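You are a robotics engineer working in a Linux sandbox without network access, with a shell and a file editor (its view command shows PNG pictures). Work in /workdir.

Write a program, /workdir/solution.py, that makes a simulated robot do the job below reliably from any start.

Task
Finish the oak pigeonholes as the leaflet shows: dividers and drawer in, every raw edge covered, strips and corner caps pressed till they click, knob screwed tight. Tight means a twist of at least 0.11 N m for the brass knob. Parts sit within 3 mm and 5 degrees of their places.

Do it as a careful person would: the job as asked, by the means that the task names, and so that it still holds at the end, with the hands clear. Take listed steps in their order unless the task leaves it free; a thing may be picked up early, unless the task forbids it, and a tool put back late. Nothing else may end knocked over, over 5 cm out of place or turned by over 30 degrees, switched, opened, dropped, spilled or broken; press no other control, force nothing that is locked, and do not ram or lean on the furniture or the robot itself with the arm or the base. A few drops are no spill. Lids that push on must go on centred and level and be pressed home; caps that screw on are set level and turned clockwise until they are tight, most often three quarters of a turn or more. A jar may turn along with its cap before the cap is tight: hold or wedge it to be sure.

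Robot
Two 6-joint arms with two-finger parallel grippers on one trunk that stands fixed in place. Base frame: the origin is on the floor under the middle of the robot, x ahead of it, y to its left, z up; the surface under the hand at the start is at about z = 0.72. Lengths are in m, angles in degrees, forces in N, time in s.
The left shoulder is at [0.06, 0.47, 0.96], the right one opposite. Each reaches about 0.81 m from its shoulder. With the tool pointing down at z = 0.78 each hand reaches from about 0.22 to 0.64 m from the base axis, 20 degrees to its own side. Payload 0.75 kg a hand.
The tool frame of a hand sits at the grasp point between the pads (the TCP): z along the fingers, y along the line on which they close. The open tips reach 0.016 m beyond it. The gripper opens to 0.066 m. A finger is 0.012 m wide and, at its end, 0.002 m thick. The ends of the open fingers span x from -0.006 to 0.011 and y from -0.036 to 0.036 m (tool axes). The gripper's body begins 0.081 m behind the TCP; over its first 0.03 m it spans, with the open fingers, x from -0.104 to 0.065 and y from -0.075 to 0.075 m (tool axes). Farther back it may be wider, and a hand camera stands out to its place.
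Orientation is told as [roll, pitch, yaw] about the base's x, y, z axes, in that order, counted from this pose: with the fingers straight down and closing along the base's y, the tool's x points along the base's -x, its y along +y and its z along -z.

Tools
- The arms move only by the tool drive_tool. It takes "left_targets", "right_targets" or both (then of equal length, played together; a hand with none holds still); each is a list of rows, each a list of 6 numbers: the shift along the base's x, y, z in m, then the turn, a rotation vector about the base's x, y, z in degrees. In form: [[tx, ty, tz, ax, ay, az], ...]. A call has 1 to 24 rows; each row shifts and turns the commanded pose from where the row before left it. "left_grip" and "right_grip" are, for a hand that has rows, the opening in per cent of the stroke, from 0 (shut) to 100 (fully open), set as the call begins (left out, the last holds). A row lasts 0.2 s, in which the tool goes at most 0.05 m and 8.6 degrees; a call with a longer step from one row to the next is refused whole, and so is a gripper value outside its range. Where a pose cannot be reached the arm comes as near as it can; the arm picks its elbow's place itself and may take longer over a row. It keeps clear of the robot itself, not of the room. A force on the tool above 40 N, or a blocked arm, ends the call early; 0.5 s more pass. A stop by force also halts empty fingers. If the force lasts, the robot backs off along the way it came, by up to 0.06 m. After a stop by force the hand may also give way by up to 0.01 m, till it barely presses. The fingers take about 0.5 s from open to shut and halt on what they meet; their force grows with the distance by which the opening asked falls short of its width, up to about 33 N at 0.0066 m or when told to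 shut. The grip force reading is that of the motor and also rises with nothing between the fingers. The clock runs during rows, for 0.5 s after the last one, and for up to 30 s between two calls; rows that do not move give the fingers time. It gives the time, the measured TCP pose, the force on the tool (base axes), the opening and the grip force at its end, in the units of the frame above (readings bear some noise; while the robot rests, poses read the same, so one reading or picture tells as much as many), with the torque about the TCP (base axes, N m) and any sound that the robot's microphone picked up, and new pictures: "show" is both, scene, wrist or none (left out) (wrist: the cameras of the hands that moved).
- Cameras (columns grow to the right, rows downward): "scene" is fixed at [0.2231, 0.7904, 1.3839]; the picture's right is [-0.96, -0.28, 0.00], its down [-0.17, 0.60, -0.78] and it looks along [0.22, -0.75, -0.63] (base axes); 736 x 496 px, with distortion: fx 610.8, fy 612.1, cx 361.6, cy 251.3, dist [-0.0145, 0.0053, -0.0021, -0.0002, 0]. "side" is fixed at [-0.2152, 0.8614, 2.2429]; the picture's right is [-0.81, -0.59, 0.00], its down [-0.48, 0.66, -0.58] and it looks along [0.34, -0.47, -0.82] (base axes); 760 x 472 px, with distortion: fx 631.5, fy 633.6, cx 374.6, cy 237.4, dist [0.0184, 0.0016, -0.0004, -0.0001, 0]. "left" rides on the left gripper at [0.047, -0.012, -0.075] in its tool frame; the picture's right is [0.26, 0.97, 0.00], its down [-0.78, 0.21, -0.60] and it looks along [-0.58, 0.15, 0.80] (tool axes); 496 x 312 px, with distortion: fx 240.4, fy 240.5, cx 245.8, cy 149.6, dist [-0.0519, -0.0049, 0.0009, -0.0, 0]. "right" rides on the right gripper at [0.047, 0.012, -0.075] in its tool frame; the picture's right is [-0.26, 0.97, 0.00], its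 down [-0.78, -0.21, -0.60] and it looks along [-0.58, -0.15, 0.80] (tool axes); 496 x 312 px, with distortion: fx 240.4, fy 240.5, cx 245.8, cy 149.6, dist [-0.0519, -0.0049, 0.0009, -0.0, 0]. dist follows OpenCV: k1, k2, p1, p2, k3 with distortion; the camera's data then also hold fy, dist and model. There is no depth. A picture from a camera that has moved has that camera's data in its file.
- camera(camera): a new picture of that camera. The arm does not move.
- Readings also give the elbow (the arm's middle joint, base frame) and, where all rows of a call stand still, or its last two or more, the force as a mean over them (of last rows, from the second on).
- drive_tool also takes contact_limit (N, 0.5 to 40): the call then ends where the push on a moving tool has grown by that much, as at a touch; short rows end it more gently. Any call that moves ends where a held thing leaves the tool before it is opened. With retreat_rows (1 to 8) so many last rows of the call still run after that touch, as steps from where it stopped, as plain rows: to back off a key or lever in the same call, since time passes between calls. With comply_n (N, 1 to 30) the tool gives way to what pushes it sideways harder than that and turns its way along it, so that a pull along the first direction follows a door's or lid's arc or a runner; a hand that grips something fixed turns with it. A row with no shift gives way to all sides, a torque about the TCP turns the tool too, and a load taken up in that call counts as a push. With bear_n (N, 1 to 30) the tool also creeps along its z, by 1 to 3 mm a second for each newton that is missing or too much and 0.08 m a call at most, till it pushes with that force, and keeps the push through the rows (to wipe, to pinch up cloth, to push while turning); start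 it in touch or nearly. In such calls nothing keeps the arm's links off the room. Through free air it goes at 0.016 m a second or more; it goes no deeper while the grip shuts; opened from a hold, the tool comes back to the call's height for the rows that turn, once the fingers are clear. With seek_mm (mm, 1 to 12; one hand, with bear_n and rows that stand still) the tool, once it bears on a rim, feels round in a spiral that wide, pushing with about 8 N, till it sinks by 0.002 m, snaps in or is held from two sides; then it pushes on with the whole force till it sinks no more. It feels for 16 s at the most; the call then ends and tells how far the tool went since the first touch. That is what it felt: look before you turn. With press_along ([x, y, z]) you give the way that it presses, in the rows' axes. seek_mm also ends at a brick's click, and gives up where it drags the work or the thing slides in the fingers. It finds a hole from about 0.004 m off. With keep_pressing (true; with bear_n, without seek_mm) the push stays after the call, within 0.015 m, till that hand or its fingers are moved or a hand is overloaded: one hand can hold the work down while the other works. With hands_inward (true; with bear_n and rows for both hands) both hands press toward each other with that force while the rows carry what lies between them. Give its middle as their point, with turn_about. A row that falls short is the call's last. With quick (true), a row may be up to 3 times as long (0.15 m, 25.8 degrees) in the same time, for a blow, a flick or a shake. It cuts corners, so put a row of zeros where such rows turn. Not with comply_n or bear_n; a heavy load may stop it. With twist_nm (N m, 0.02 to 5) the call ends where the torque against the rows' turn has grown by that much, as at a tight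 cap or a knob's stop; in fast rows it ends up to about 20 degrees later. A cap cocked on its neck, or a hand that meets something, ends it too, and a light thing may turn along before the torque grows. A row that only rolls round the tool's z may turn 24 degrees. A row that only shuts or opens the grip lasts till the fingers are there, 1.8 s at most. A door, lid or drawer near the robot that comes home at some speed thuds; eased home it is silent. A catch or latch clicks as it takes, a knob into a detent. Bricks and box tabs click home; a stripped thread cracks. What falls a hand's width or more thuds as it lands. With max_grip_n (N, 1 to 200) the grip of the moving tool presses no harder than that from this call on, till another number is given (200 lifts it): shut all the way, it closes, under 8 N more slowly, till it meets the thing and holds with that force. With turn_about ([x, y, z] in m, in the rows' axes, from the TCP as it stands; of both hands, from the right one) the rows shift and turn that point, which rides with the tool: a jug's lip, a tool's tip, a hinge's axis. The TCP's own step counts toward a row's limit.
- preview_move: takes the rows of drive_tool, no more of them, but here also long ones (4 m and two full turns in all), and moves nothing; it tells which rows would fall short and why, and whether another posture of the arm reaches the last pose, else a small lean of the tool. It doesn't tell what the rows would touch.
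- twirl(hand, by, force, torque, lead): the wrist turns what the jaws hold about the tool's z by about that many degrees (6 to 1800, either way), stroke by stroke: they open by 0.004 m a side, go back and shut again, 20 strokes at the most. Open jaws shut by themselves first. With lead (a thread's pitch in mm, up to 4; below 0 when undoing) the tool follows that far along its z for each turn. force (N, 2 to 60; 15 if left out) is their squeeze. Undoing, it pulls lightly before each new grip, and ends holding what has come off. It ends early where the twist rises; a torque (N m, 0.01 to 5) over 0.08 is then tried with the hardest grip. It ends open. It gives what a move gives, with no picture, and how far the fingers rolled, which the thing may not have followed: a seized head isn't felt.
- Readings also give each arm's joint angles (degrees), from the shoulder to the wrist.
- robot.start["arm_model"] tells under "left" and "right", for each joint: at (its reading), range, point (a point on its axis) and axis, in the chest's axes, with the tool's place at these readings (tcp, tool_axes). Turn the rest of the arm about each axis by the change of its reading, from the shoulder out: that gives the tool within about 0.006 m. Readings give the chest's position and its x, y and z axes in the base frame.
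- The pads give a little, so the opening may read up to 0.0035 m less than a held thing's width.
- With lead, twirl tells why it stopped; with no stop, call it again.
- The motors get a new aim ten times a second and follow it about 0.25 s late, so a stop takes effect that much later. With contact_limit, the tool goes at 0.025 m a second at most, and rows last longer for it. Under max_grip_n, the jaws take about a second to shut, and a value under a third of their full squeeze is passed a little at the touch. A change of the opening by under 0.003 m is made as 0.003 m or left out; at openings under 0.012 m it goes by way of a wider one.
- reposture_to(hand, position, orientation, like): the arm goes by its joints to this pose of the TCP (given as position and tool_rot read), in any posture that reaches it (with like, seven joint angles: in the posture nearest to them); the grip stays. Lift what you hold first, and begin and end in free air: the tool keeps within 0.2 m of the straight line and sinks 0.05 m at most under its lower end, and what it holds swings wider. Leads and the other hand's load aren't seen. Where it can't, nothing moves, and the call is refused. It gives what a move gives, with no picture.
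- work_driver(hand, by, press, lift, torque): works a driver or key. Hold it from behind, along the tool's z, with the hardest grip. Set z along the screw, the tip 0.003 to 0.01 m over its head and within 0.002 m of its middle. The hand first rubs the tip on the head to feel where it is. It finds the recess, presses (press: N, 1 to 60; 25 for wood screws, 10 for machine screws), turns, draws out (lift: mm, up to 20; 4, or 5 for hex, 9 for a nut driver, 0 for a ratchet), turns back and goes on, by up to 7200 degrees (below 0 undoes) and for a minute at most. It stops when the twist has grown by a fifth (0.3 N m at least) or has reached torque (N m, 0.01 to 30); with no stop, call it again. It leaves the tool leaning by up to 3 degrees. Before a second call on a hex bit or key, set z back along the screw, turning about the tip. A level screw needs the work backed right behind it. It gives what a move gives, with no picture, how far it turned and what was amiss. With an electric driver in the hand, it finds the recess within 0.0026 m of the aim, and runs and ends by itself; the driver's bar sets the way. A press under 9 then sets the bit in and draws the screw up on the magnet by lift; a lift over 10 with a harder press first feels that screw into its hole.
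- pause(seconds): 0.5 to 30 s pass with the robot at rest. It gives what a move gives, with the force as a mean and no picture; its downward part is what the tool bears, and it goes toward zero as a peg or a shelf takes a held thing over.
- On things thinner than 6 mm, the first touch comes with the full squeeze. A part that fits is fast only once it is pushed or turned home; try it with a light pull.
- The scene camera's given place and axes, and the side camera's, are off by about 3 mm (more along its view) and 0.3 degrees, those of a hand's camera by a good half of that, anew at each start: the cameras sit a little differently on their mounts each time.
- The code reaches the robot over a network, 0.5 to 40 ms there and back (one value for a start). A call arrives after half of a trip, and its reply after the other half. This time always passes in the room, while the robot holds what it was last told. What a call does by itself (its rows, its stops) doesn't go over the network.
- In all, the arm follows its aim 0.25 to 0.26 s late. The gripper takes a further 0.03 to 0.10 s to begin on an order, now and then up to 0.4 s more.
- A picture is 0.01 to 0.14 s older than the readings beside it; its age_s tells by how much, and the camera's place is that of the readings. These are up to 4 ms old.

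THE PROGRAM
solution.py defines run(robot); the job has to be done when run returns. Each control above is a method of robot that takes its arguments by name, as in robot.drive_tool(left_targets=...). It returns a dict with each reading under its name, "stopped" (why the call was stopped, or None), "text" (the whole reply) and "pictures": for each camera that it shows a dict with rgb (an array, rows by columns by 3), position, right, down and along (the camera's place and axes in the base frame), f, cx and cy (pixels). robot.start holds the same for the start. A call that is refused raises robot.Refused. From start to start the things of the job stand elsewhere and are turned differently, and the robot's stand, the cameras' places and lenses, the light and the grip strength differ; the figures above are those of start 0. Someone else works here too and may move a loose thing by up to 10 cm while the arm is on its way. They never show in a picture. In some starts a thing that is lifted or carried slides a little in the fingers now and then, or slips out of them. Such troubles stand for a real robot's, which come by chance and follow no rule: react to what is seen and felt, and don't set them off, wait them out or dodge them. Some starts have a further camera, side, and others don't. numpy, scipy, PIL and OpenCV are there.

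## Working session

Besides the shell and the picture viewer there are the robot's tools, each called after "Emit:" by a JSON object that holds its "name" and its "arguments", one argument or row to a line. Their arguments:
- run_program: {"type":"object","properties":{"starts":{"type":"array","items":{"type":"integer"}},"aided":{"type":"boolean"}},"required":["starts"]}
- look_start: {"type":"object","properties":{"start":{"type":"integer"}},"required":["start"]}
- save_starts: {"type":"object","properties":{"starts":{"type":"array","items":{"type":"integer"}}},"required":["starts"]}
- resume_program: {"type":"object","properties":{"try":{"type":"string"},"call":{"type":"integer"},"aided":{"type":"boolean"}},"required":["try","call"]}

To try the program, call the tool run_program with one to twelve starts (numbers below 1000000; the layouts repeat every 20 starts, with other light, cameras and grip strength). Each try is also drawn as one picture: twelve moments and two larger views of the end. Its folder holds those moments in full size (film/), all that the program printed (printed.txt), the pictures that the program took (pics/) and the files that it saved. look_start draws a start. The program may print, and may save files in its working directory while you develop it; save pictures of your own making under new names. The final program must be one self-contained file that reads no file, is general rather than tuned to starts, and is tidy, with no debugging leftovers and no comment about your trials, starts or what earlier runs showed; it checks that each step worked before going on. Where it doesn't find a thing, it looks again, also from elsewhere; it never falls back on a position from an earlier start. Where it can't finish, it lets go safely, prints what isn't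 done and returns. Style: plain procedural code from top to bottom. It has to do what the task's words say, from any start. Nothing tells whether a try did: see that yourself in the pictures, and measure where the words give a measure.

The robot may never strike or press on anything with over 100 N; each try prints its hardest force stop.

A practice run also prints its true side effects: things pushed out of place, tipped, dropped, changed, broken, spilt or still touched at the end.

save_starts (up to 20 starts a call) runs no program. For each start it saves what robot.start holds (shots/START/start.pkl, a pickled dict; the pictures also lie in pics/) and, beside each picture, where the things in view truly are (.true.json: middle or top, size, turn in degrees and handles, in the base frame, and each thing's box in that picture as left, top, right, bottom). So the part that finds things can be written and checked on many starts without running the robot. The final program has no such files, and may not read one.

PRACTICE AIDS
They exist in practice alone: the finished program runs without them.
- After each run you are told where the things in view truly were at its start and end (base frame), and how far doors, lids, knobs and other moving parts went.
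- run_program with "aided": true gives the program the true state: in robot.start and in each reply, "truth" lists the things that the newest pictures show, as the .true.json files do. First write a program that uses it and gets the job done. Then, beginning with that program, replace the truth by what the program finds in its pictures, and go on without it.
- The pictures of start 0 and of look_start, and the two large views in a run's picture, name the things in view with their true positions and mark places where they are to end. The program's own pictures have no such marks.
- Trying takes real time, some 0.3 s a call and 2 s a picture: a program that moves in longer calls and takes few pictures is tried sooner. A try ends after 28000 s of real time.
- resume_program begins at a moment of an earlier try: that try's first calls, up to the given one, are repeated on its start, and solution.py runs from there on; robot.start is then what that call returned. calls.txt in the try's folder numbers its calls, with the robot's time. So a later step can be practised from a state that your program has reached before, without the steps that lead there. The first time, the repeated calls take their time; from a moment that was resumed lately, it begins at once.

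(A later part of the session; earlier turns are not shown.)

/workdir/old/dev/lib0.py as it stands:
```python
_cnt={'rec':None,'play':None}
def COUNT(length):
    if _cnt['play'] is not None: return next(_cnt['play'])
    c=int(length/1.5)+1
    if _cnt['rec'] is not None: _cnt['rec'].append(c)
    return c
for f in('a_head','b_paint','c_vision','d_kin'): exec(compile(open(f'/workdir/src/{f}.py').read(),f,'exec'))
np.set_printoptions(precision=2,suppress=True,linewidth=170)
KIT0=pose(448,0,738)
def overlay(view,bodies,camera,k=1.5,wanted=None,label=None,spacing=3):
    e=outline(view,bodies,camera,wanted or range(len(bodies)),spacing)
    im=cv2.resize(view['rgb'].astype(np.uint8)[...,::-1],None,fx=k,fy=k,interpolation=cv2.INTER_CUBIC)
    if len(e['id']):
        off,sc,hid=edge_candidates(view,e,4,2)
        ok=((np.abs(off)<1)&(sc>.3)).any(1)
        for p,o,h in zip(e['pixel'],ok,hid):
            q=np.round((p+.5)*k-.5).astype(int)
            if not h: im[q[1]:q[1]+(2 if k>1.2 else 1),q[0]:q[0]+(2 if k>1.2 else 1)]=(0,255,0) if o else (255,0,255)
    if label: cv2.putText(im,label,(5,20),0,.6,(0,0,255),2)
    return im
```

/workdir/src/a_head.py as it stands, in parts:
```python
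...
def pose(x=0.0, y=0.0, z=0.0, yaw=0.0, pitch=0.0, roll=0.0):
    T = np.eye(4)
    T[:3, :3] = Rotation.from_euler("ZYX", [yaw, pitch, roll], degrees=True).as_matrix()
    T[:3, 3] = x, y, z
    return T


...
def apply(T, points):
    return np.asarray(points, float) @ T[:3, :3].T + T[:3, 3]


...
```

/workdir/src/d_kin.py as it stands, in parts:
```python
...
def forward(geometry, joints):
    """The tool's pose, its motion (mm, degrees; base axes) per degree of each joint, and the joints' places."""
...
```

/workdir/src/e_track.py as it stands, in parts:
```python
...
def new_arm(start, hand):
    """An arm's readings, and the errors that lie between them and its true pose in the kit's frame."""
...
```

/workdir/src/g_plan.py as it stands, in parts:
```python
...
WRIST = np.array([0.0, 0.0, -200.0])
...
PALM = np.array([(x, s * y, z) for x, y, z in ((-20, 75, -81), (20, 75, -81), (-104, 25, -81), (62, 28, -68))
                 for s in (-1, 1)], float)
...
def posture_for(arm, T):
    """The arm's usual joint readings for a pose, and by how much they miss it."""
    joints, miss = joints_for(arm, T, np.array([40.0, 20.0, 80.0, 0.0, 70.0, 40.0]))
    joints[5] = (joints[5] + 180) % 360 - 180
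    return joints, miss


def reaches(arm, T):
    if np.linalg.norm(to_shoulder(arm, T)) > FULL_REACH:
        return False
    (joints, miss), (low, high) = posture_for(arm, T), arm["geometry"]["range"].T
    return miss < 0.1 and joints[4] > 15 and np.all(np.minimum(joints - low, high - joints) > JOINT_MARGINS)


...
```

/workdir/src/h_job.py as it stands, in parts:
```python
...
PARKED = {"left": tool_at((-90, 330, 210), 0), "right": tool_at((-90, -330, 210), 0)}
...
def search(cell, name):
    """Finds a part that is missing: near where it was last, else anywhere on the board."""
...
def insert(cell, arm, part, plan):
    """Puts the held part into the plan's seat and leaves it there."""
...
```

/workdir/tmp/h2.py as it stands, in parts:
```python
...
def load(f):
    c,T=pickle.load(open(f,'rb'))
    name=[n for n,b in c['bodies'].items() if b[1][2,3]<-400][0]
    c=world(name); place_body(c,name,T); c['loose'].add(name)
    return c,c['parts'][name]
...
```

Emit:
{"name": "run_program", "arguments": {
  "starts": [54,55,56,57,58,59,60,61,62,63,64,65]
}}

```text
start 54: the program ran to its end; ended at 0 s after 22 calls; force stops 0; side effects: none; picture: runs/039_start54/film.png
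truly, at the start (base frame, m): upright divider middle [0.503, 0.375, 0.768], turned -90.0 degrees; upright divider middle [0.503, 0.325, 0.768], turned -90.0 degrees; short divider middle [0.558, 0.275, 0.768], turned 0.0 degrees; short divider middle [0.448, 0.275, 0.768], turned 0.0 degrees; short divider middle [0.558, 0.225, 0.768], turned 0.0 degrees; little drawer middle [0.443, 0.21, 0.784], turned 0.0 degrees; corner cap middle [0.338, 0.375, 0.739], turned -90.0 degrees; corner cap middle [0.338, 0.333, 0.739], turned -90.0 degrees; corner cap middle [0.338, 0.291, 0.739], turned -90.0 degrees; corner cap middle [0.338, 0.249, 0.739], turned -90.0 degrees; long edge strip middle [0.448, -0.22, 0.747], turned 0.0 degrees; medium edge strip middle [0.398, -0.298, 0.747], turned -90.0 degrees; medium edge strip middle [0.398, -0.376, 0.747], turned -90.0 degrees; long edge strip middle [0.448, -0.259, 0.747], turned 0.0 degrees; medium edge strip middle [0.398, -0.337, 0.747], turned -90.0 degrees; medium edge strip middle [0.398, -0.415, 0.747], turned -90.0 degrees
truly, at the end (base frame, m): upright divider middle [0.503, 0.375, 0.768], turned -90.0 degrees; upright divider middle [0.503, 0.325, 0.768], turned -90.0 degrees; short divider middle [0.558, 0.275, 0.768], turned 0.0 degrees; short divider middle [0.448, 0.275, 0.768], turned 0.0 degrees; short divider middle [0.558, 0.225, 0.768], turned 0.0 degrees; little drawer middle [0.443, 0.21, 0.784], turned 0.0 degrees; corner cap middle [0.338, 0.375, 0.739], turned -90.0 degrees; corner cap middle [0.338, 0.333, 0.739], turned -90.0 degrees; corner cap middle [0.338, 0.291, 0.739], turned -90.0 degrees; corner cap middle [0.338, 0.249, 0.739], turned -90.0 degrees; long edge strip middle [0.448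, -0.22, 0.747], turned 0.0 degrees; medium edge strip middle [0.398, -0.298, 0.747], turned -90.0 degrees; medium edge strip middle [0.398, -0.376, 0.747], turned -90.0 degrees; long edge strip middle [0.448, -0.259, 0.747], turned 0.0 degrees; medium edge strip middle [0.398, -0.337, 0.747], turned -90.0 degrees; medium edge strip middle [0.398, -0.415, 0.747], turned -90.0 degrees
left hand would fall short: row 14, 15, 16, 17, 18, 19, 20, 21, 22, 23, 24 (row 14: the arm would meet the robot's body; short by 0.007 m and 0.0 degrees; no clear posture reaches the last pose from here)

start 55: the program ran to its end; ended at 0 s after 22 calls; force stops 0; side effects: none; picture: runs/039_start55/film.png
truly, at the start (base frame, m): upright divider middle [0.503, 0.375, 0.768], turned -90.0 degrees; upright divider middle [0.503, 0.325, 0.768], turned -90.0 degrees; short divider middle [0.558, 0.275, 0.768], turned 0.0 degrees; short divider middle [0.448, 0.275, 0.768], turned 0.0 degrees; short divider middle [0.558, 0.225, 0.768], turned 0.0 degrees; little drawer middle [0.443, 0.21, 0.784], turned 0.0 degrees; corner cap middle [0.338, 0.375, 0.739], turned -90.0 degrees; corner cap middle [0.338, 0.333, 0.739], turned -90.0 degrees; corner cap middle [0.338, 0.291, 0.739], turned -90.0 degrees; corner cap middle [0.338, 0.249, 0.739], turned -90.0 degrees; long edge strip middle [0.448, -0.22, 0.747], turned 0.0 degrees; medium edge strip middle [0.398, -0.298, 0.747], turned -90.0 degrees; medium edge strip middle [0.398, -0.376, 0.747], turned -90.0 degrees; long edge strip middle [0.448, -0.259, 0.747], turned 0.0 degrees; medium edge strip middle [0.398, -0.337, 0.747], turned -90.0 degrees; medium edge strip middle [0.398, -0.415, 0.747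], turned -90.0 degrees
truly, at the end (base frame, m): upright divider middle [0.503, 0.375, 0.768], turned -90.0 degrees; upright divider middle [0.503, 0.325, 0.768], turned -90.0 degrees; short divider middle [0.558, 0.275, 0.768], turned 0.0 degrees; short divider middle [0.448, 0.275, 0.768], turned 0.0 degrees; short divider middle [0.558, 0.225, 0.768], turned 0.0 degrees; little drawer middle [0.443, 0.21, 0.784], turned 0.0 degrees; corner cap middle [0.338, 0.375, 0.739], turned -90.0 degrees; corner cap middle [0.338, 0.333, 0.739], turned -90.0 degrees; corner cap middle [0.338, 0.291, 0.739], turned -90.0 degrees; corner cap middle [0.338, 0.249, 0.739], turned -90.0 degrees; long edge strip middle [0.448, -0.22, 0.747], turned 0.0 degrees; medium edge strip middle [0.398, -0.298, 0.747], turned -90.0 degrees; medium edge strip middle [0.398, -0.376, 0.747], turned -90.0 degrees; long edge strip middle [0.448, -0.259, 0.747], turned 0.0 degrees; medium edge strip middle [0.398, -0.337, 0.747], turned -90.0 degrees; medium edge strip middle [0.398, -0.415, 0.747], turned -90.0 degrees
left hand would fall short: row 24 (row 24: the arm would meet the robot's body; short by 0.009 m and 0.0 degrees; no clear posture reaches the last pose from here; it does with the tool turned by [-5.0, 14.0, -3.0] degrees about the base axes)

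start 56: the program ran to its end; ended at 1 s after 22 calls; force stops 0; side effects: none; picture: runs/039_start56/film.png
truly, at the start (base frame, m): upright divider middle [0.503, 0.375, 0.768], turned -90.0 degrees; upright divider middle [0.503, 0.325, 0.768], turned -90.0 degrees; short divider middle [0.558, 0.275, 0.768], turned 0.0 degrees; short divider middle [0.448, 0.275, 0.768], turned 0.0 degrees; short divider middle [0.558, 0.225, 0.768], turned 0.0 degrees; little drawer middle [0.443, 0.21, 0.784], turned 0.0 degrees; corner cap middle [0.338, 0.375, 0.739], turned -90.0 degrees; corner cap middle [0.338, 0.333, 0.739], turned -90.0 degrees; corner cap middle [0.338, 0.291, 0.739], turned -90.0 degrees; corner cap middle [0.338, 0.249, 0.739], turned -90.0 degrees; long edge strip middle [0.448, -0.22, 0.747], turned 0.0 degrees; medium edge strip middle [0.398, -0.298, 0.747], turned -90.0 degrees; medium edge strip middle [0.398, -0.376, 0.747], turned -90.0 degrees; long edge strip middle [0.448, -0.259, 0.747], turned 0.0 degrees; medium edge strip middle [0.398, -0.337, 0.747], turned -90.0 degrees; medium edge strip middle [0.398, -0.415, 0.747], turned -90.0 degrees
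truly, at the end (base frame, m): upright divider middle [0.503, 0.375, 0.768], turned -90.0 degrees; upright divider middle [0.503, 0.325, 0.768], turned -90.0 degrees; short divider middle [0.558, 0.275, 0.768], turned 0.0 degrees; short divider middle [0.448, 0.275, 0.768], turned 0.0 degrees; short divider middle [0.558, 0.225, 0.768], turned 0.0 degrees; little drawer middle [0.443, 0.21, 0.784], turned 0.0 degrees; corner cap middle [0.338, 0.375, 0.739], turned -90.0 degrees; corner cap middle [0.338, 0.333, 0.739], turned -90.0 degrees; corner cap middle [0.338, 0.291, 0.739], turned -90.0 degrees; corner cap middle [0.338, 0.249, 0.739], turned -90.0 degrees; long edge strip middle [0.448, -0.22, 0.747], turned 0.0 degrees; medium edge strip middle [0.398, -0.298, 0.747], turned -90.0 degrees; medium edge strip middle [0.398, -0.376, 0.747], turned -90.0 degrees; long edge strip middle [0.448, -0.259, 0.747], turned 0.0 degrees; medium edge strip middle [0.398, -0.337, 0.747], turned -90.0 degrees; medium edge strip middle [0.398, -0.415, 0.747], turned -90.0 degrees
left hand would fall short: row 16, 17, 18, 19, 20, 21, 22, 23, 24 (row 16: the arm would meet the robot's body; short by 0.013 m and 0.0 degrees; no clear posture reaches the last pose from here)

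start 57: the program ran to its end; ended at 1 s after 22 calls; force stops 0; side effects: none; picture: runs/039_start57/film.png
truly, at the start (base frame, m): upright divider middle [0.503, 0.375, 0.768], turned -90.0 degrees; upright divider middle [0.503, 0.325, 0.768], turned -90.0 degrees; short divider middle [0.558, 0.275, 0.768], turned 0.0 degrees; short divider middle [0.448, 0.275, 0.768], turned 0.0 degrees; short divider middle [0.558, 0.225, 0.768], turned 0.0 degrees; little drawer middle [0.443, 0.21, 0.784], turned 0.0 degrees; corner cap middle [0.338, 0.375, 0.739], turned -90.0 degrees; corner cap middle [0.338, 0.333, 0.739], turned -90.0 degrees; corner cap middle [0.338, 0.291, 0.739], turned -90.0 degrees; corner cap middle [0.338, 0.249, 0.739], turned -90.0 degrees; long edge strip middle [0.448, -0.22, 0.747], turned 0.0 degrees; medium edge strip middle [0.398, -0.298, 0.747], turned -90.0 degrees; medium edge strip middle [0.398, -0.376, 0.747], turned -90.0 degrees; long edge strip middle [0.448, -0.259, 0.747], turned 0.0 degrees; medium edge strip middle [0.398, -0.337, 0.747], turned -90.0 degrees; medium edge strip middle [0.398, -0.415, 0.747], turned -90.0 degrees
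truly, at the end (base frame, m): upright divider middle [0.503, 0.375, 0.768], turned -90.0 degrees; upright divider middle [0.503, 0.325, 0.768], turned -90.0 degrees; short divider middle [0.558, 0.275, 0.768], turned 0.0 degrees; short divider middle [0.448, 0.275, 0.768], turned 0.0 degrees; short divider middle [0.558, 0.225, 0.768], turned 0.0 degrees; little drawer middle [0.443, 0.21, 0.784], turned 0.0 degrees; corner cap middle [0.338, 0.375, 0.739], turned -90.0 degrees; corner cap middle [0.338, 0.333, 0.739], turned -90.0 degrees; corner cap middle [0.338, 0.291, 0.739], turned -90.0 degrees; corner cap middle [0.338, 0.249, 0.739], turned -90.0 degrees; long edge strip middle [0.448, -0.22, 0.747], turned 0.0 degrees; medium edge strip middle [0.398, -0.298, 0.747], turned -90.0 degrees; medium edge strip middle [0.398, -0.376, 0.747], turned -90.0 degrees; long edge strip middle [0.448, -0.259, 0.747], turned 0.0 degrees; medium edge strip middle [0.398, -0.337, 0.747], turned -90.0 degrees; medium edge strip middle [0.398, -0.415, 0.747], turned -90.0 degrees
left hand would fall short: row 21, 22, 23, 24 (row 21: the arm would meet the robot's body; short by 0.013 m and 0.0 degrees; no clear posture reaches the last pose from here)

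start 58: the program ran to its end; ended at 1 s after 22 calls; force stops 0; side effects: none; picture: runs/039_start58/film.png
truly, at the start (base frame, m): upright divider middle [0.503, 0.375, 0.768], turned -90.0 degrees; upright divider middle [0.503, 0.325, 0.768], turned -90.0 degrees; short divider middle [0.558, 0.275, 0.768], turned 0.0 degrees; short divider middle [0.448, 0.275, 0.768], turned 0.0 degrees; short divider middle [0.558, 0.225, 0.768], turned 0.0 degrees; little drawer middle [0.443, 0.21, 0.784], turned 0.0 degrees; corner cap middle [0.338, 0.375, 0.739], turned -90.0 degrees; corner cap middle [0.338, 0.333, 0.739], turned -90.0 degrees; corner cap middle [0.338, 0.291, 0.739], turned -90.0 degrees; corner cap middle [0.338, 0.249, 0.739], turned -90.0 degrees; long edge strip middle [0.448, -0.22, 0.747], turned 0.0 degrees; medium edge strip middle [0.398, -0.298, 0.747], turned -90.0 degrees; medium edge strip middle [0.398, -0.376, 0.747], turned -90.0 degrees; long edge strip middle [0.448, -0.259, 0.747], turned 0.0 degrees; medium edge strip middle [0.398, -0.337, 0.747], turned -90.0 degrees; medium edge strip middle [0.398, -0.415, 0.747], turned -90.0 degrees
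truly, at the end (base frame, m): upright divider middle [0.503, 0.375, 0.768], turned -90.0 degrees; upright divider middle [0.503, 0.325, 0.768], turned -90.0 degrees; short divider middle [0.558, 0.275, 0.768], turned 0.0 degrees; short divider middle [0.448, 0.275, 0.768], turned 0.0 degrees; short divider middle [0.558, 0.225, 0.768], turned 0.0 degrees; little drawer middle [0.443, 0.21, 0.784], turned 0.0 degrees; corner cap middle [0.338, 0.375, 0.739], turned -90.0 degrees; corner cap middle [0.338, 0.333, 0.739], turned -90.0 degrees; corner cap middle [0.338, 0.291, 0.739], turned -90.0 degrees; corner cap middle [0.338, 0.249, 0.739], turned -90.0 degrees; long edge strip middle [0.448, -0.22, 0.747], turned 0.0 degrees; medium edge strip middle [0.398, -0.298, 0.747], turned -90.0 degrees; medium edge strip middle [0.398, -0.376, 0.747], turned -90.0 degrees; long edge strip middle [0.448, -0.259, 0.747], turned 0.0 degrees; medium edge strip middle [0.398, -0.337, 0.747], turned -90.0 degrees; medium edge strip middle [0.398, -0.415, 0.747], turned -90.0 degrees
every row is in reach

start 59: the program ran to its end; ended at 0 s after 22 calls; force stops 0; side effects: none; picture: runs/039_start59/film.png
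truly, at the start (base frame, m): upright divider middle [0.503, 0.375, 0.768], turned -90.0 degrees; upright divider middle [0.503, 0.325, 0.768], turned -90.0 degrees; short divider middle [0.558, 0.275, 0.768], turned 0.0 degrees; short divider middle [0.448, 0.275, 0.768], turned 0.0 degrees; short divider middle [0.558, 0.225, 0.768], turned 0.0 degrees; little drawer middle [0.443, 0.21, 0.784], turned 0.0 degrees; corner cap middle [0.338, 0.375, 0.739], turned -90.0 degrees; corner cap middle [0.338, 0.333, 0.739], turned -90.0 degrees; corner cap middle [0.338, 0.291, 0.739], turned -90.0 degrees; corner cap middle [0.338, 0.249, 0.739], turned -90.0 degrees; long edge strip middle [0.448, -0.22, 0.747], turned 0.0 degrees; medium edge strip middle [0.398, -0.298, 0.747], turned -90.0 degrees; medium edge strip middle [0.398, -0.376, 0.747], turned -90.0 degrees; long edge strip middle [0.448, -0.259, 0.747], turned 0.0 degrees; medium edge strip middle [0.398, -0.337, 0.747], turned -90.0 degrees; medium edge strip middle [0.398, -0.415, 0.747], turned -90.0 degrees
truly, at the end (base frame, m): upright divider middle [0.503, 0.375, 0.768], turned -90.0 degrees; upright divider middle [0.503, 0.325, 0.768], turned -90.0 degrees; short divider middle [0.558, 0.275, 0.768], turned 0.0 degrees; short divider middle [0.448, 0.275, 0.768], turned 0.0 degrees; short divider middle [0.558, 0.225, 0.768], turned 0.0 degrees; little drawer middle [0.443, 0.21, 0.784], turned 0.0 degrees; corner cap middle [0.338, 0.375, 0.739], turned -90.0 degrees; corner cap middle [0.338, 0.333, 0.739], turned -90.0 degrees; corner cap middle [0.338, 0.291, 0.739], turned -90.0 degrees; corner cap middle [0.338, 0.249, 0.739], turned -90.0 degrees; long edge strip middle [0.448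, -0.22, 0.747], turned 0.0 degrees; medium edge strip middle [0.398, -0.298, 0.747], turned -90.0 degrees; medium edge strip middle [0.398, -0.376, 0.747], turned -90.0 degrees; long edge strip middle [0.448, -0.259, 0.747], turned 0.0 degrees; medium edge strip middle [0.398, -0.337, 0.747], turned -90.0 degrees; medium edge strip middle [0.398, -0.415, 0.747], turned -90.0 degrees
every row is in reach

start 60: the program ran to its end; ended at 1 s after 22 calls; force stops 0; side effects: none; picture: runs/039_start60/film.png
truly, at the start (base frame, m): upright divider middle [0.503, 0.375, 0.768], turned -90.0 degrees; upright divider middle [0.503, 0.325, 0.768], turned -90.0 degrees; short divider middle [0.558, 0.275, 0.768], turned 0.0 degrees; short divider middle [0.448, 0.275, 0.768], turned 0.0 degrees; short divider middle [0.558, 0.225, 0.768], turned 0.0 degrees; little drawer middle [0.443, 0.21, 0.784], turned 0.0 degrees; corner cap middle [0.338, 0.375, 0.739], turned -90.0 degrees; corner cap middle [0.338, 0.333, 0.739], turned -90.0 degrees; corner cap middle [0.338, 0.291, 0.739], turned -90.0 degrees; corner cap middle [0.338, 0.249, 0.739], turned -90.0 degrees; long edge strip middle [0.448, -0.22, 0.747], turned 0.0 degrees; medium edge strip middle [0.398, -0.298, 0.747], turned -90.0 degrees; medium edge strip middle [0.398, -0.376, 0.747], turned -90.0 degrees; long edge strip middle [0.448, -0.259, 0.747], turned 0.0 degrees; medium edge strip middle [0.398, -0.337, 0.747], turned -90.0 degrees; medium edge strip middle [0.398, -0.415, 0.747], turned -90.0 degrees
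truly, at the end (base frame, m): upright divider middle [0.503, 0.375, 0.768], turned -90.0 degrees; upright divider middle [0.503, 0.325, 0.768], turned -90.0 degrees; short divider middle [0.558, 0.275, 0.768], turned 0.0 degrees; short divider middle [0.448, 0.275, 0.768], turned 0.0 degrees; short divider middle [0.558, 0.225, 0.768], turned 0.0 degrees; little drawer middle [0.443, 0.21, 0.784], turned 0.0 degrees; corner cap middle [0.338, 0.375, 0.739], turned -90.0 degrees; corner cap middle [0.338, 0.333, 0.739], turned -90.0 degrees; corner cap middle [0.338, 0.291, 0.739], turned -90.0 degrees; corner cap middle [0.338, 0.249, 0.739], turned -90.0 degrees; long edge strip middle [0.448, -0.22, 0.747], turned 0.0 degrees; medium edge strip middle [0.398, -0.298, 0.747], turned -90.0 degrees; medium edge strip middle [0.398, -0.376, 0.747], turned -90.0 degrees; long edge strip middle [0.448, -0.259, 0.747], turned 0.0 degrees; medium edge strip middle [0.398, -0.337, 0.747], turned -90.0 degrees; medium edge strip middle [0.398, -0.415, 0.747], turned -90.0 degrees
left hand would fall short: row 19, 20, 21, 22, 23, 24 (row 19: the arm would meet the robot's body; short by 0.008 m and 0.0 degrees; no clear posture reaches the last pose from here)

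start 61: the program ran to its end; ended at 0 s after 22 calls; force stops 0; side effects: none; picture: runs/039_start61/film.png
truly, at the start (base frame, m): upright divider middle [0.503, 0.375, 0.768], turned -90.0 degrees; upright divider middle [0.503, 0.325, 0.768], turned -90.0 degrees; short divider middle [0.558, 0.275, 0.768], turned 0.0 degrees; short divider middle [0.448, 0.275, 0.768], turned 0.0 degrees; short divider middle [0.558, 0.225, 0.768], turned 0.0 degrees; little drawer middle [0.443, 0.21, 0.784], turned 0.0 degrees; corner cap middle [0.338, 0.375, 0.739], turned -90.0 degrees; corner cap middle [0.338, 0.333, 0.739], turned -90.0 degrees; corner cap middle [0.338, 0.291, 0.739], turned -90.0 degrees; corner cap middle [0.338, 0.249, 0.739], turned -90.0 degrees; long edge strip middle [0.448, -0.22, 0.747], turned 0.0 degrees; medium edge strip middle [0.398, -0.298, 0.747], turned -90.0 degrees; medium edge strip middle [0.398, -0.376, 0.747], turned -90.0 degrees; long edge strip middle [0.448, -0.259, 0.747], turned 0.0 degrees; medium edge strip middle [0.398, -0.337, 0.747], turned -90.0 degrees; medium edge strip middle [0.398, -0.415, 0.747], turned -90.0 degrees
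truly, at the end (base frame, m): upright divider middle [0.503, 0.375, 0.768], turned -90.0 degrees; upright divider middle [0.503, 0.325, 0.768], turned -90.0 degrees; short divider middle [0.558, 0.275, 0.768], turned 0.0 degrees; short divider middle [0.448, 0.275, 0.768], turned 0.0 degrees; short divider middle [0.558, 0.225, 0.768], turned 0.0 degrees; little drawer middle [0.443, 0.21, 0.784], turned 0.0 degrees; corner cap middle [0.338, 0.375, 0.739], turned -90.0 degrees; corner cap middle [0.338, 0.333, 0.739], turned -90.0 degrees; corner cap middle [0.338, 0.291, 0.739], turned -90.0 degrees; corner cap middle [0.338, 0.249, 0.739], turned -90.0 degrees; long edge strip middle [0.448, -0.22, 0.747], turned 0.0 degrees; medium edge strip middle [0.398, -0.298, 0.747], turned -90.0 degrees; medium edge strip middle [0.398, -0.376, 0.747], turned -90.0 degrees; long edge strip middle [0.448, -0.259, 0.747], turned 0.0 degrees; medium edge strip middle [0.398, -0.337, 0.747], turned -90.0 degrees; medium edge strip middle [0.398, -0.415, 0.747], turned -90.0 degrees
left hand would fall short: row 21, 22, 23, 24 (row 21: the arm would meet the robot's body; short by 0.004 m and 0.0 degrees; no clear posture reaches the last pose from here; it does with the tool turned by [-3.0, 14.0, 2.0] degrees about the base axes)

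start 62: the program ran to its end; ended at 1 s after 22 calls; force stops 0; side effects: none; picture: runs/039_start62/film.png
truly, at the start (base frame, m): upright divider middle [0.503, 0.375, 0.768], turned -90.0 degrees; upright divider middle [0.503, 0.325, 0.768], turned -90.0 degrees; short divider middle [0.558, 0.275, 0.768], turned 0.0 degrees; short divider middle [0.448, 0.275, 0.768], turned 0.0 degrees; short divider middle [0.558, 0.225, 0.768], turned 0.0 degrees; little drawer middle [0.443, 0.21, 0.784], turned 0.0 degrees; corner cap middle [0.338, 0.375, 0.739], turned -90.0 degrees; corner cap middle [0.338, 0.333, 0.739], turned -90.0 degrees; corner cap middle [0.338, 0.291, 0.739], turned -90.0 degrees; corner cap middle [0.338, 0.249, 0.739], turned -90.0 degrees; long edge strip middle [0.448, -0.22, 0.747], turned 0.0 degrees; medium edge strip middle [0.398, -0.298, 0.747], turned -90.0 degrees; medium edge strip middle [0.398, -0.376, 0.747], turned -90.0 degrees; long edge strip middle [0.448, -0.259, 0.747], turned 0.0 degrees; medium edge strip middle [0.398, -0.337, 0.747], turned -90.0 degrees; medium edge strip middle [0.398, -0.415, 0.747], turned -90.0 degrees
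truly, at the end (base frame, m): upright divider middle [0.503, 0.375, 0.768], turned -90.0 degrees; upright divider middle [0.503, 0.325, 0.768], turned -90.0 degrees; short divider middle [0.558, 0.275, 0.768], turned 0.0 degrees; short divider middle [0.448, 0.275, 0.768], turned 0.0 degrees; short divider middle [0.558, 0.225, 0.768], turned 0.0 degrees; little drawer middle [0.443, 0.21, 0.784], turned 0.0 degrees; corner cap middle [0.338, 0.375, 0.739], turned -90.0 degrees; corner cap middle [0.338, 0.333, 0.739], turned -90.0 degrees; corner cap middle [0.338, 0.291, 0.739], turned -90.0 degrees; corner cap middle [0.338, 0.249, 0.739], turned -90.0 degrees; long edge strip middle [0.448, -0.22, 0.747], turned 0.0 degrees; medium edge strip middle [0.398, -0.298, 0.747], turned -90.0 degrees; medium edge strip middle [0.398, -0.376, 0.747], turned -90.0 degrees; long edge strip middle [0.448, -0.259, 0.747], turned 0.0 degrees; medium edge strip middle [0.398, -0.337, 0.747], turned -90.0 degrees; medium edge strip middle [0.398, -0.415, 0.747], turned -90.0 degrees
every row is in reach

start 63: the program ran to its end; ended at 1 s after 22 calls; force stops 0; side effects: none; picture: runs/039_start63/film.png
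truly, at the start (base frame, m): upright divider middle [0.503, 0.375, 0.768], turned -90.0 degrees; upright divider middle [0.503, 0.325, 0.768], turned -90.0 degrees; short divider middle [0.558, 0.275, 0.768], turned 0.0 degrees; short divider middle [0.448, 0.275, 0.768], turned 0.0 degrees; short divider middle [0.558, 0.225, 0.768], turned 0.0 degrees; little drawer middle [0.443, 0.21, 0.784], turned 0.0 degrees; corner cap middle [0.338, 0.375, 0.739], turned -90.0 degrees; corner cap middle [0.338, 0.333, 0.739], turned -90.0 degrees; corner cap middle [0.338, 0.291, 0.739], turned -90.0 degrees; corner cap middle [0.338, 0.249, 0.739], turned -90.0 degrees; long edge strip middle [0.448, -0.22, 0.747], turned 0.0 degrees; medium edge strip middle [0.398, -0.298, 0.747], turned -90.0 degrees; medium edge strip middle [0.398, -0.376, 0.747], turned -90.0 degrees; long edge strip middle [0.448, -0.259, 0.747], turned 0.0 degrees; medium edge strip middle [0.398, -0.337, 0.747], turned -90.0 degrees; medium edge strip middle [0.398, -0.415, 0.747], turned -90.0 degrees
truly, at the end (base frame, m): upright divider middle [0.503, 0.375, 0.768], turned -90.0 degrees; upright divider middle [0.503, 0.325, 0.768], turned -90.0 degrees; short divider middle [0.558, 0.275, 0.768], turned 0.0 degrees; short divider middle [0.448, 0.275, 0.768], turned 0.0 degrees; short divider middle [0.558, 0.225, 0.768], turned 0.0 degrees; little drawer middle [0.443, 0.21, 0.784], turned 0.0 degrees; corner cap middle [0.338, 0.375, 0.739], turned -90.0 degrees; corner cap middle [0.338, 0.333, 0.739], turned -90.0 degrees; corner cap middle [0.338, 0.291, 0.739], turned -90.0 degrees; corner cap middle [0.338, 0.249, 0.739], turned -90.0 degrees; long edge strip middle [0.448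, -0.22, 0.747], turned 0.0 degrees; medium edge strip middle [0.398, -0.298, 0.747], turned -90.0 degrees; medium edge strip middle [0.398, -0.376, 0.747], turned -90.0 degrees; long edge strip middle [0.448, -0.259, 0.747], turned 0.0 degrees; medium edge strip middle [0.398, -0.337, 0.747], turned -90.0 degrees; medium edge strip middle [0.398, -0.415, 0.747], turned -90.0 degrees
every row is in reach

start 64: the program ran to its end; ended at 1 s after 22 calls; force stops 0; side effects: none; picture: runs/039_start64/film.png
truly, at the start (base frame, m): upright divider middle [0.503, 0.375, 0.768], turned -90.0 degrees; upright divider middle [0.503, 0.325, 0.768], turned -90.0 degrees; short divider middle [0.558, 0.275, 0.768], turned 0.0 degrees; short divider middle [0.448, 0.275, 0.768], turned 0.0 degrees; short divider middle [0.558, 0.225, 0.768], turned 0.0 degrees; little drawer middle [0.443, 0.21, 0.784], turned 0.0 degrees; corner cap middle [0.338, 0.375, 0.739], turned -90.0 degrees; corner cap middle [0.338, 0.333, 0.739], turned -90.0 degrees; corner cap middle [0.338, 0.291, 0.739], turned -90.0 degrees; corner cap middle [0.338, 0.249, 0.739], turned -90.0 degrees; long edge strip middle [0.448, -0.22, 0.747], turned 0.0 degrees; medium edge strip middle [0.398, -0.298, 0.747], turned -90.0 degrees; medium edge strip middle [0.398, -0.376, 0.747], turned -90.0 degrees; long edge strip middle [0.448, -0.259, 0.747], turned 0.0 degrees; medium edge strip middle [0.398, -0.337, 0.747], turned -90.0 degrees; medium edge strip middle [0.398, -0.415, 0.747], turned -90.0 degrees
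truly, at the end (base frame, m): upright divider middle [0.503, 0.375, 0.768], turned -90.0 degrees; upright divider middle [0.503, 0.325, 0.768], turned -90.0 degrees; short divider middle [0.558, 0.275, 0.768], turned 0.0 degrees; short divider middle [0.448, 0.275, 0.768], turned 0.0 degrees; short divider middle [0.558, 0.225, 0.768], turned 0.0 degrees; little drawer middle [0.443, 0.21, 0.784], turned 0.0 degrees; corner cap middle [0.338, 0.375, 0.739], turned -90.0 degrees; corner cap middle [0.338, 0.333, 0.739], turned -90.0 degrees; corner cap middle [0.338, 0.291, 0.739], turned -90.0 degrees; corner cap middle [0.338, 0.249, 0.739], turned -90.0 degrees; long edge strip middle [0.448, -0.22, 0.747], turned 0.0 degrees; medium edge strip middle [0.398, -0.298, 0.747], turned -90.0 degrees; medium edge strip middle [0.398, -0.376, 0.747], turned -90.0 degrees; long edge strip middle [0.448, -0.259, 0.747], turned 0.0 degrees; medium edge strip middle [0.398, -0.337, 0.747], turned -90.0 degrees; medium edge strip middle [0.398, -0.415, 0.747], turned -90.0 degrees
left hand would fall short: row 21, 22, 23, 24 (row 21: the arm would meet the robot's body; short by 0.009 m and 0.0 degrees; no clear posture reaches the last pose from here)

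start 65: the program ran to its end; ended at 1 s after 22 calls; force stops 0; side effects: none; picture: runs/039_start65/film.png
truly, at the start (base frame, m): upright divider middle [0.503, 0.375, 0.768], turned -90.0 degrees; upright divider middle [0.503, 0.325, 0.768], turned -90.0 degrees; short divider middle [0.558, 0.275, 0.768], turned 0.0 degrees; short divider middle [0.448, 0.275, 0.768], turned 0.0 degrees; short divider middle [0.558, 0.225, 0.768], turned 0.0 degrees; little drawer middle [0.443, 0.21, 0.784], turned 0.0 degrees; corner cap middle [0.338, 0.375, 0.739], turned -90.0 degrees; corner cap middle [0.338, 0.333, 0.739], turned -90.0 degrees; corner cap middle [0.338, 0.291, 0.739], turned -90.0 degrees; corner cap middle [0.338, 0.249, 0.739], turned -90.0 degrees; long edge strip middle [0.448, -0.22, 0.747], turned 0.0 degrees; medium edge strip middle [0.398, -0.298, 0.747], turned -90.0 degrees; medium edge strip middle [0.398, -0.376, 0.747], turned -90.0 degrees; long edge strip middle [0.448, -0.259, 0.747], turned 0.0 degrees; medium edge strip middle [0.398, -0.337, 0.747], turned -90.0 degrees; medium edge strip middle [0.398, -0.415, 0.747], turned -90.0 degrees
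truly, at the end (base frame, m): upright divider middle [0.503, 0.375, 0.768], turned -90.0 degrees; upright divider middle [0.503, 0.325, 0.768], turned -90.0 degrees; short divider middle [0.558, 0.275, 0.768], turned 0.0 degrees; short divider middle [0.448, 0.275, 0.768], turned 0.0 degrees; short divider middle [0.558, 0.225, 0.768], turned 0.0 degrees; little drawer middle [0.443, 0.21, 0.784], turned 0.0 degrees; corner cap middle [0.338, 0.375, 0.739], turned -90.0 degrees; corner cap middle [0.338, 0.333, 0.739], turned -90.0 degrees; corner cap middle [0.338, 0.291, 0.739], turned -90.0 degrees; corner cap middle [0.338, 0.249, 0.739], turned -90.0 degrees; long edge strip middle [0.448, -0.22, 0.747], turned 0.0 degrees; medium edge strip middle [0.398, -0.298, 0.747], turned -90.0 degrees; medium edge strip middle [0.398, -0.376, 0.747], turned -90.0 degrees; long edge strip middle [0.448, -0.259, 0.747], turned 0.0 degrees; medium edge strip middle [0.398, -0.337, 0.747], turned -90.0 degrees; medium edge strip middle [0.398, -0.415, 0.747], turned -90.0 degrees
every row is in reach
```

```bash
cd /workdir; cat > tmp/pv2.py <<'E'
import sys; sys.path.insert(0,'/workdir/dev')
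from lib0 import *
import glob,re
st=pickle.load(open('shots/0/start.pkl','rb')); arms={h:new_arm(st,h) for h in PARKED}
out=[]
for f in glob.glob('runs/039*/pv.pkl'):
    for h,T,t in pickle.load(open(f,'rb')):
        m=re.search(r"\(row (\d+): (.*?); short by ([\d.]+)",t)
        if m and 'body' in m[2]:
            r=int(m[1]); B=pose(-12*(r-1)+float(m[3])*1000*0.5)@T; a=arms[h]
            j=posture_for(a,B)[0]; pts=forward(a['geometry'],j)[2]; s=np.array([1,1 if h=='left' else -1,1])
            out.append((r,apply(B,WRIST)*s,apply(B,(0,0,-100))*s,pts[2]*s,j,reaches(a,B)))
        elif m: print('other',m[2])
out.sort(key=lambda o:o[1][1])
print(len(out))
for o in out[::2]: print(o[0],o[1].round(),o[2].round(),o[3].round(),o[4].round(),o[5])
E
python3 tmp/pv2.py | head -130
```

```text
other joint 6 at its end (1 is at the shoulder)
other joint 6 at its end (1 is at the shoulder)
other joint 6 at its end (1 is at the shoulder)
other joint 6 at its end (1 is at the shoulder)
other joint 6 at its end (1 is at the shoulder)
other joint 6 at its end (1 is at the shoulder)
other joint 6 at its end (1 is at the shoulder)
other joint 6 at its end (1 is at the shoulder)
other joint 6 at its end (1 is at the shoulder)
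other joint 6 at its end (1 is at the shoulder)
other joint 6 at its end (1 is at the shoulder)
other joint 6 at its end (1 is at the shoulder)
other joint 6 at its end (1 is at the shoulder)
other joint 6 at its end (1 is at the shoulder)
other joint 6 at its end (1 is at the shoulder)
other joint 6 at its end (1 is at the shoulder)
other joint 6 at its end (1 is at the shoulder)
other joint 6 at its end (1 is at the shoulder)
other joint 6 at its end (1 is at the shoulder)
other joint 6 at its end (1 is at the shoulder)
other joint 6 at its end (1 is at the shoulder)
other joint 6 at its end (1 is at the shoulder)
other joint 6 at its end (1 is at the shoulder)
other joint 6 at its end (1 is at the shoulder)
other joint 6 at its end (1 is at the shoulder)
other joint 6 at its end (1 is at the shoulder)
other joint 6 at its end (1 is at the shoulder)
other joint 6 at its end (1 is at the shoulder)
other joint 6 at its end (1 is at the shoulder)
other joint 6 at its end (1 is at the shoulder)
other joint 6 at its end (1 is at the shoulder)
other joint 6 at its end (1 is at the shoulder)
other joint 6 at its end (1 is at the shoulder)
other joint 6 at its end (1 is at the shoulder)
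other joint 6 at its end (1 is at the shoulder)
other joint 6 at its end (1 is at the shoulder)
172
20 [ 41. -50. 974.] [122. -53. 916.] [  51.  211. 1122.] [ 92.  47.  73. -58.  74.  31.] True
14 [152. -24. 964.] [216.  -7. 888.] [ 107.  221. 1131.] [ 79.  45.  79. -45.  68.  12.] True
16 [147.  -8. 924.] [202.  47. 862.] [ 107.  214. 1121.] [ 80.  47.  84. -40.  86. 129.] True
22 [147.   7. 997.] [171.  20. 900.] [ 102.  249. 1167.] [ 79.  36.  89. -17.  62.  94.] True
10 [209.  18. 915.] [267.  -8. 838.] [ 141.  224. 1122.] [ 72.  47.  87. -61.  33. -20.] True
18 [220.  25. 967.] [230.  -1. 871.] [ 140.  247. 1153.] [70. 40. 89. -1. 35. 29.] True
20 [181.  27. 986.] [198.  30. 888.] [ 118.  256. 1171.] [ 75.  35.  93. -13.  52.  94.] True
23 [  51.   29. 1003.] [109.   7. 925.] [  56.  266. 1187.] [ 91.  31.  97. -50.  49. -56.] True
20 [ 206.   30. 1013.] [211.  26. 913.] [ 127.  267. 1179.] [ 72.  33.  90.  -3.  53. 110.] True
9 [188.  31. 894.] [261.  39. 827.] [ 133.  220. 1121.] [ 74.  47.  92. -65.  54. -38.] True
18 [225.  33. 980.] [232.  36. 880.] [ 141.  256. 1163.] [ 69.  37.  90.  -5.  53. 159.] True
21 [143.  42. 996.] [174.  45. 901.] [  99.  269. 1187.] [ 79.  31.  99. -23.  51. 103.] True
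14 [146.  43. 935.] [212.  34. 861.] [ 106.  240. 1157.] [ 79.  39.  99. -62.  46. 106.] True
14 [186.  50. 921.] [235.  22. 838.] [ 129.  238. 1147.] [ 73.  41.  98. -58.  27.  31.] True
21 [ 199.   50. 1032.] [202.  45. 932.] [ 121.  287. 1198.] [ 72.  28.  96.  -1.  53. -54.] True
18 [171.  58. 958.] [202.  17. 873.] [ 117.  259. 1174.] [ 75.  34. 102. -38.  18. -55.] True
22 [ 167.   60. 1024.] [181.  70. 925.] [ 107.  292. 1204.] [ 75.  26. 101. -11.  57. 102.] True
18 [230.  66. 960.] [234.  78. 861.] [ 147.  264. 1169.] [ 67.  36.  99.  -6.  51. -40.] True
21 [ 191.   67. 1012.] [195.  66. 912.] [ 119.  289. 1200.] [ 72.  27. 102.  -3.  50. -93.] True
17 [231.  72. 955.] [241.  84. 857.] [ 148.  265. 1170.] [ 67.  36. 100. -11.  49. 125.] True
21 [  90.   76. 1011.] [144. 108. 933.] [  73.  298. 1213.] [ 86.  23. 109. -36.  72.  32.] True
20 [132.  84. 989.] [172. 106. 900.] [  94.  289. 1205.] [ 79.  26. 110. -31.  57. 117.] True
19 [ 196.   91. 1001.] [212.  69. 905.] [ 122.  298. 1205.] [ 70.  25. 108.  -8.  32. 112.] True
15 [148.  99. 936.] [210. 116. 859.] [ 109.  266. 1182.] [ 77.  32. 113. -54.  51. 149.] True
17 [180. 103. 969.] [214.  99. 875.] [ 120.  287. 1198.] [ 72.  28. 112. -32.  36.   5.] True
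12 [152. 109. 944.] [225.  88. 879.] [ 110.  275. 1190.] [ 76.  30. 115. -85.  41.  37.] True
12 [153. 112. 896.] [227. 100. 829.] [ 118.  247. 1161.] [ 75.  38. 115. -86.  43.  61.] True
14 [204. 117. 892.] [243. 184. 830.] [ 149.  252. 1155.] [ 68.  39. 112. -41.  71. 155.] True
21 [ 162.  121. 1022.] [182. 102. 926.] [ 101.  329. 1229.] [ 74.  17. 116. -14.  34. -70.] True
21 [ 195.  124. 1042.] [201. 131. 943.] [ 111.  340. 1232.] [ 69.  16. 113.  -6.  53. 146.] True
18 [127. 126. 976.] [177. 148. 892.] [  93.  304. 1215.] [ 79.  22. 120. -42.  53. -49.] True
22 [ 112.  129. 1011.] [150. 146. 920.] [  81.  330. 1231.] [ 81.  16. 121. -30.  53. 109.] True
17 [143. 136. 978.] [193. 182. 906.] [ 100.  311. 1218.] [ 76.  21. 122. -41.  67.  64.] True
21 [ 62. 143. 976.] [129. 177. 911.] [  61.  314. 1223.] [ 90.  19. 126. -46.  70. 166.] False
21 [ 170.  146. 1033.] [185. 152. 934.] [ 100.  352. 1239.] [ 71.  13. 121. -12.  48. -58.] True
20 [ 207.  151. 1028.] [210. 157. 928.] [ 116.  348. 1235.] [ 65.  15. 119.  -4.  49. -34.] True
14 [128. 166. 906.] [203. 175. 840.] [ 105.  269. 1186.] [ 77.  31. 128. -78.  50. 153.] True
20 [218. 168. 995.] [220. 167. 895.] [ 130.  337. 1226.] [ 62.  18. 122.  -1.  38.  20.] True
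22 [ 140.  170. 1005.] [167. 187. 910.] [  92.  350. 1240.] [ 75.  13. 129. -24.  47.  99.] True
16 [178. 173. 954.] [219. 212. 872.] [ 123.  312. 1214.] [ 68.  23. 127. -41.  53. 117.] True
16 [163. 179. 918.] [210. 227. 844.] [ 125.  286. 1196.] [ 71.  28. 129. -47.  55. 136.] True
16 [201. 185. 874.] [232. 257. 811.] [ 163.  263. 1161.] [ 64.  38. 125. -42.  63.  47.] True
14 [117. 197. 912.] [198. 186. 854.] [  99.  283. 1199.] [ 78.  27. 136. -97.  51. 157.] True
18 [210. 200. 982.] [225. 168. 888.] [ 129.  346. 1231.] [ 61.  16. 130.   6.  14. -14.] False
19 [112. 210. 968.] [168. 267. 907.] [  86.  342. 1236.] [ 79.  14. 139. -44.  70.  48.] True
23 [ 145.  213. 1037.] [163. 216. 939.] [  81.  405. 1258.] [ 72.   2. 136. -16.  41.  90.] True
10 [235. 221. 938.] [280. 264. 859.] [ 162.  325. 1209.] [ 55.  24. 131. -55.  47. -59.] True
22 [ 154.  230. 1023.] [172. 235. 925.] [  86.  404. 1258.] [ 69.   2. 139. -17.  39.  80.] True
12 [184. 235. 916.] [243. 231. 835.] [ 146.  307. 1204.] [ 62.  26. 138. -98.  30.  38.] True
18 [215. 236. 987.] [227. 237. 887.] [ 127.  369. 1241.] [ 56.  12. 136. -12.  29. -37.] True
18 [191. 239. 994.] [215. 234. 897.] [ 112.  379. 1247.] [ 60.   9. 139. -26.  25.   9.] True
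13 [136. 242. 931.] [212. 219. 871.] [ 111.  318. 1220.] [  72.   20.  144. -113.   45.  132.] True
18 [213. 244. 975.] [227. 235. 877.] [ 132.  364. 1238.] [ 56.  14. 138. -11.  20.  21.] True
16 [175. 250. 961.] [219. 247. 871.] [ 120.  355. 1237.] [ 62.  14. 143. -69.  24. 101.] True
14 [160. 255. 959.] [221. 259. 879.] [ 114.  354. 1238.] [ 65.  14. 145. -81.  35.  76.] True
16 [158. 258. 942.] [207. 315. 875.] [ 122.  337. 1228.] [ 65.  17. 146. -54.  57. 162.] False
16 [151. 263. 976.] [202. 286. 893.] [ 101.  377. 1249.] [ 66.   8. 147. -58.  41. -19.] True
18 [207. 269. 985.] [223. 235. 892.] [ 122.  386. 1248.] [ 54.   9. 142.  33.   9. -44.] False
19 [203. 270. 973.] [217. 266. 874.] [ 127.  376. 1243.] [ 54.  11. 143. -15.  20.  43.] True
21 [ 173.  276. 1021.] [189. 253. 924.] [  84.  429. 1262.] [ 60.  -2. 146.  -4.  21.  29.] True
18 [217. 281. 964.] [229. 306. 868.] [ 141.  373. 1239.] [ 50.  13. 144. -28.  33. 152.] True
20 [ 188.  282. 1014.] [202. 262. 917.] [  92.  423. 1261.] [ 56.  -0. 146.  -0.  20.   2.] True
20 [ 167.  292. 1032.] [190. 298. 935.] [  70.  454. 1265.] [ 59.  -8. 149. -22.  37. -13.] True
13 [149. 302. 911.] [220. 328. 845.] [ 142.  315. 1211.] [ 62.  24. 153. -95.  48. 101.] True
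20 [ 140.  309. 1000.] [175. 301. 907.] [  77.  437. 1264.] [ 64.  -4. 156. -50.  22. -55.] True
14 [132. 313. 952.] [205. 304. 884.] [ 106.  370. 1246.] [  65.   10.  158. -110.   42.  139.] True
17 [175. 320. 978.] [212. 348. 889.] [ 107.  409. 1256.] [ 52.   3. 155. -56.  35. 157.] True
17 [217. 323. 936.] [235. 279. 848.] [ 167.  369. 1228.] [ 43.  18. 149. 139.  17. -97.] True
21 [ 112.  326. 1032.] [157. 368. 952.] [  48.  505. 1264.] [ 70. -18. 159. -39.  63.  39.] True
19 [226. 334. 958.] [228. 337. 858.] [ 152.  395. 1242.] [ 39.  12. 150.  -5.  19.  72.] True
21 [ 106.  354. 1058.] [152. 367. 970.] [  20.  571. 1246.] [ 68. -32. 161. -37.  54. 173.] False
20 [137. 365. 997.] [172. 301. 929.] [  58.  473. 1266.] [ 54. -12. 165. 165.  21.   0.] False
21 [ 205.  369. 1000.] [207. 363. 900.] [  88.  450. 1264.] [ 35.  -5. 157.   5.  25.  54.] True
20 [160. 378. 955.] [188. 308. 890.] [ 127.  408. 1252.] [  42.    6.  165.  150.   41. -161.] False
22 [ 150.  389. 1070.] [169. 384. 972.] [ -34.  555. 1238.] [ 42. -36. 160.  -7.  46. -85.] True
22 [ 174.  394. 1028.] [185. 375. 931.] [  18.  498. 1262.] [ 33. -21. 162.  12.  28.  33.] True
20 [ 212.  399. 1021.] [215. 397. 921.] [  55.  473. 1266.] [ 25. -12. 157.   0.  33.  87.] True
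21 [ 154.  406. 1044.] [175. 375. 952.] [ -29.  532. 1246.] [  35.  -32.  164.   17.   28. -127.] False
18 [237. 413. 979.] [238. 413. 879.] [ 130.  447. 1257.] [ 18.   3. 155.  -0.  21. 124.] True
22 [ 186.  416. 1073.] [190. 411. 973.] [ -39.  513. 1246.] [ 23. -32. 157.   2.  51.  86.] True
18 [174. 437. 981.] [206. 396. 895.] [  83.  463. 1265.] [  16.   -7.  168.  112.   19. -118.] False
15 [211. 446. 942.] [241. 391. 864.] [ 180.  451. 1241.] [  9.  12. 162. 121.  35. -56.] True
21 [ 176.  450. 1012.] [191. 424. 917.] [  13.  478. 1262.] [ 10. -20. 167.  32.  26. -14.] False
17 [144. 474. 969.] [196. 417. 905.] [  91.  471. 1264.] [  -2.   -5.  175.  122.   44. -156.] False
12 [193. 491. 885.] [248. 430. 827.] [ 278.  504. 1172.] [ -9.  35. 162. 131.  65. -83.] True
18 [168. 547. 967.] [204. 475. 906.] [ 114.  508. 1259.] [ -35.    1.  166.   72.   56. -148.] False
```

```bash
cd /workdir; cat >> tmp/pv2.py <<'E'
print('----')
D=[]
for f in glob.glob('runs/039*/pv.pkl'):
    for h,T,t in pickle.load(open(f,'rb')):
        m=re.search(r"\(row (\d+): (.*?); short by ([\d.]+)",t)
        if m and 'body' in m[2] and int(m[1])>1:
            B=pose(-12*(int(m[1])-1)+float(m[3])*1000*0.5)@T
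            D.append((B,apply(B,PALM)[:,0].min(),apply(B,WRIST)[0],abs(apply(B,WRIST)[1]),apply(B,[(s*a,b,-180) for s in (-1,1) for a,b in((100,0),)])[:,0].min()))
A=np.array([d[1:] for d in D])
for k in range(4): print(np.percentile(A[:,k],[0,10,50,90,100]))
from scipy.optimize import least_squares
def pred(p,B):
    P=p[1:].reshape(-1,4); return np.min([apply(B,q[:3])[0]-q[3] for q in P])
best=None
for seed in range(6):
    r=np.random.default_rng(seed); p0=np.r_[100,np.c_[r.normal(0,50,(3,3))+(0,0,-130),np.full(3,20)].ravel()]
    s=least_squares(lambda p:np.r_[[pred(p,d[0])-p[0] for d in D],0.05*p[4::4]],p0,loss='soft_l1',f_scale=3)
    if best is None or s.cost<best.cost: best=s
print(best.x[0],best.x[1:].reshape(-1,4)); res=np.array([pred(best.x,d[0])-best.x[0] for d in D]); print(np.percentile(res,[0,2,10,50,90,98,100]))
for d,e in sorted(zip(D,res),key=lambda t:t[0][3]):
    if abs(e)>15: print(round(d[3]),round(e),end=' | ')
E
python3 tmp/pv2.py | sed -n '/----/,$p'
```

```text
----
[ 32.92  93.4  142.47 183.47 205.39]
[ 41.13 120.35 173.36 216.64 240.05]
[  6.66  32.61 198.7  405.63 547.37]
[-18.89  59.26 120.26 177.24 220.35]
145.17455806936815 [[  -5.38  -32.35 -186.5    -6.71]
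 [  -6.62   34.61  -84.18   47.28]
 [  10.32  -51.92   81.47   38.64]]
[-99.02 -79.65 -36.33  -0.    28.01  61.04  75.15]
8 17 | 18 64 | 22 49 | 22 -55 | 25 21 | 26 25 | 29 16 | 29 -87 | 30 27 | 31 47 | 41 -30 | 43 -18 | 50 25 | 50 -49 | 50 -77 | 57 21 | 67 -68 | 72 28 | 76 -64 | 84 -19 | 92 -65 | 99 16 | 117 30 | 122 25 | 124 -25 | 126 38 | 126 -21 | 129 -36 | 136 -27 | 143 -85 | 145 34 | 146 -33 | 151 -17 | 163 27 | 173 39 | 175 28 | 179 19 | 185 26 | 194 48 | 210 -34 | 212 24 | 213 -16 | 219 -15 | 221 75 | 227 48 | 235 32 | 236 17 | 239 24 | 241 71 | 242 15 | 244 25 | 250 -25 | 250 25 | 252 67 | 255 16 | 265 -60 | 270 17 | 281 -99 | 282 -58 | 310 -82 | 316 19 | 321 42 | 323 49 | 324 24 | 326 -49 | 334 25 | 354 -63 | 358 -20 | 365 -48 | 373 -68 | 380 -19 | 397 -60 | 406 -36 | 407 -29 | 415 -29 | 416 -36 | 446 57 | 472 22 | 490 26 | 491 46 | 547 23 | 
```

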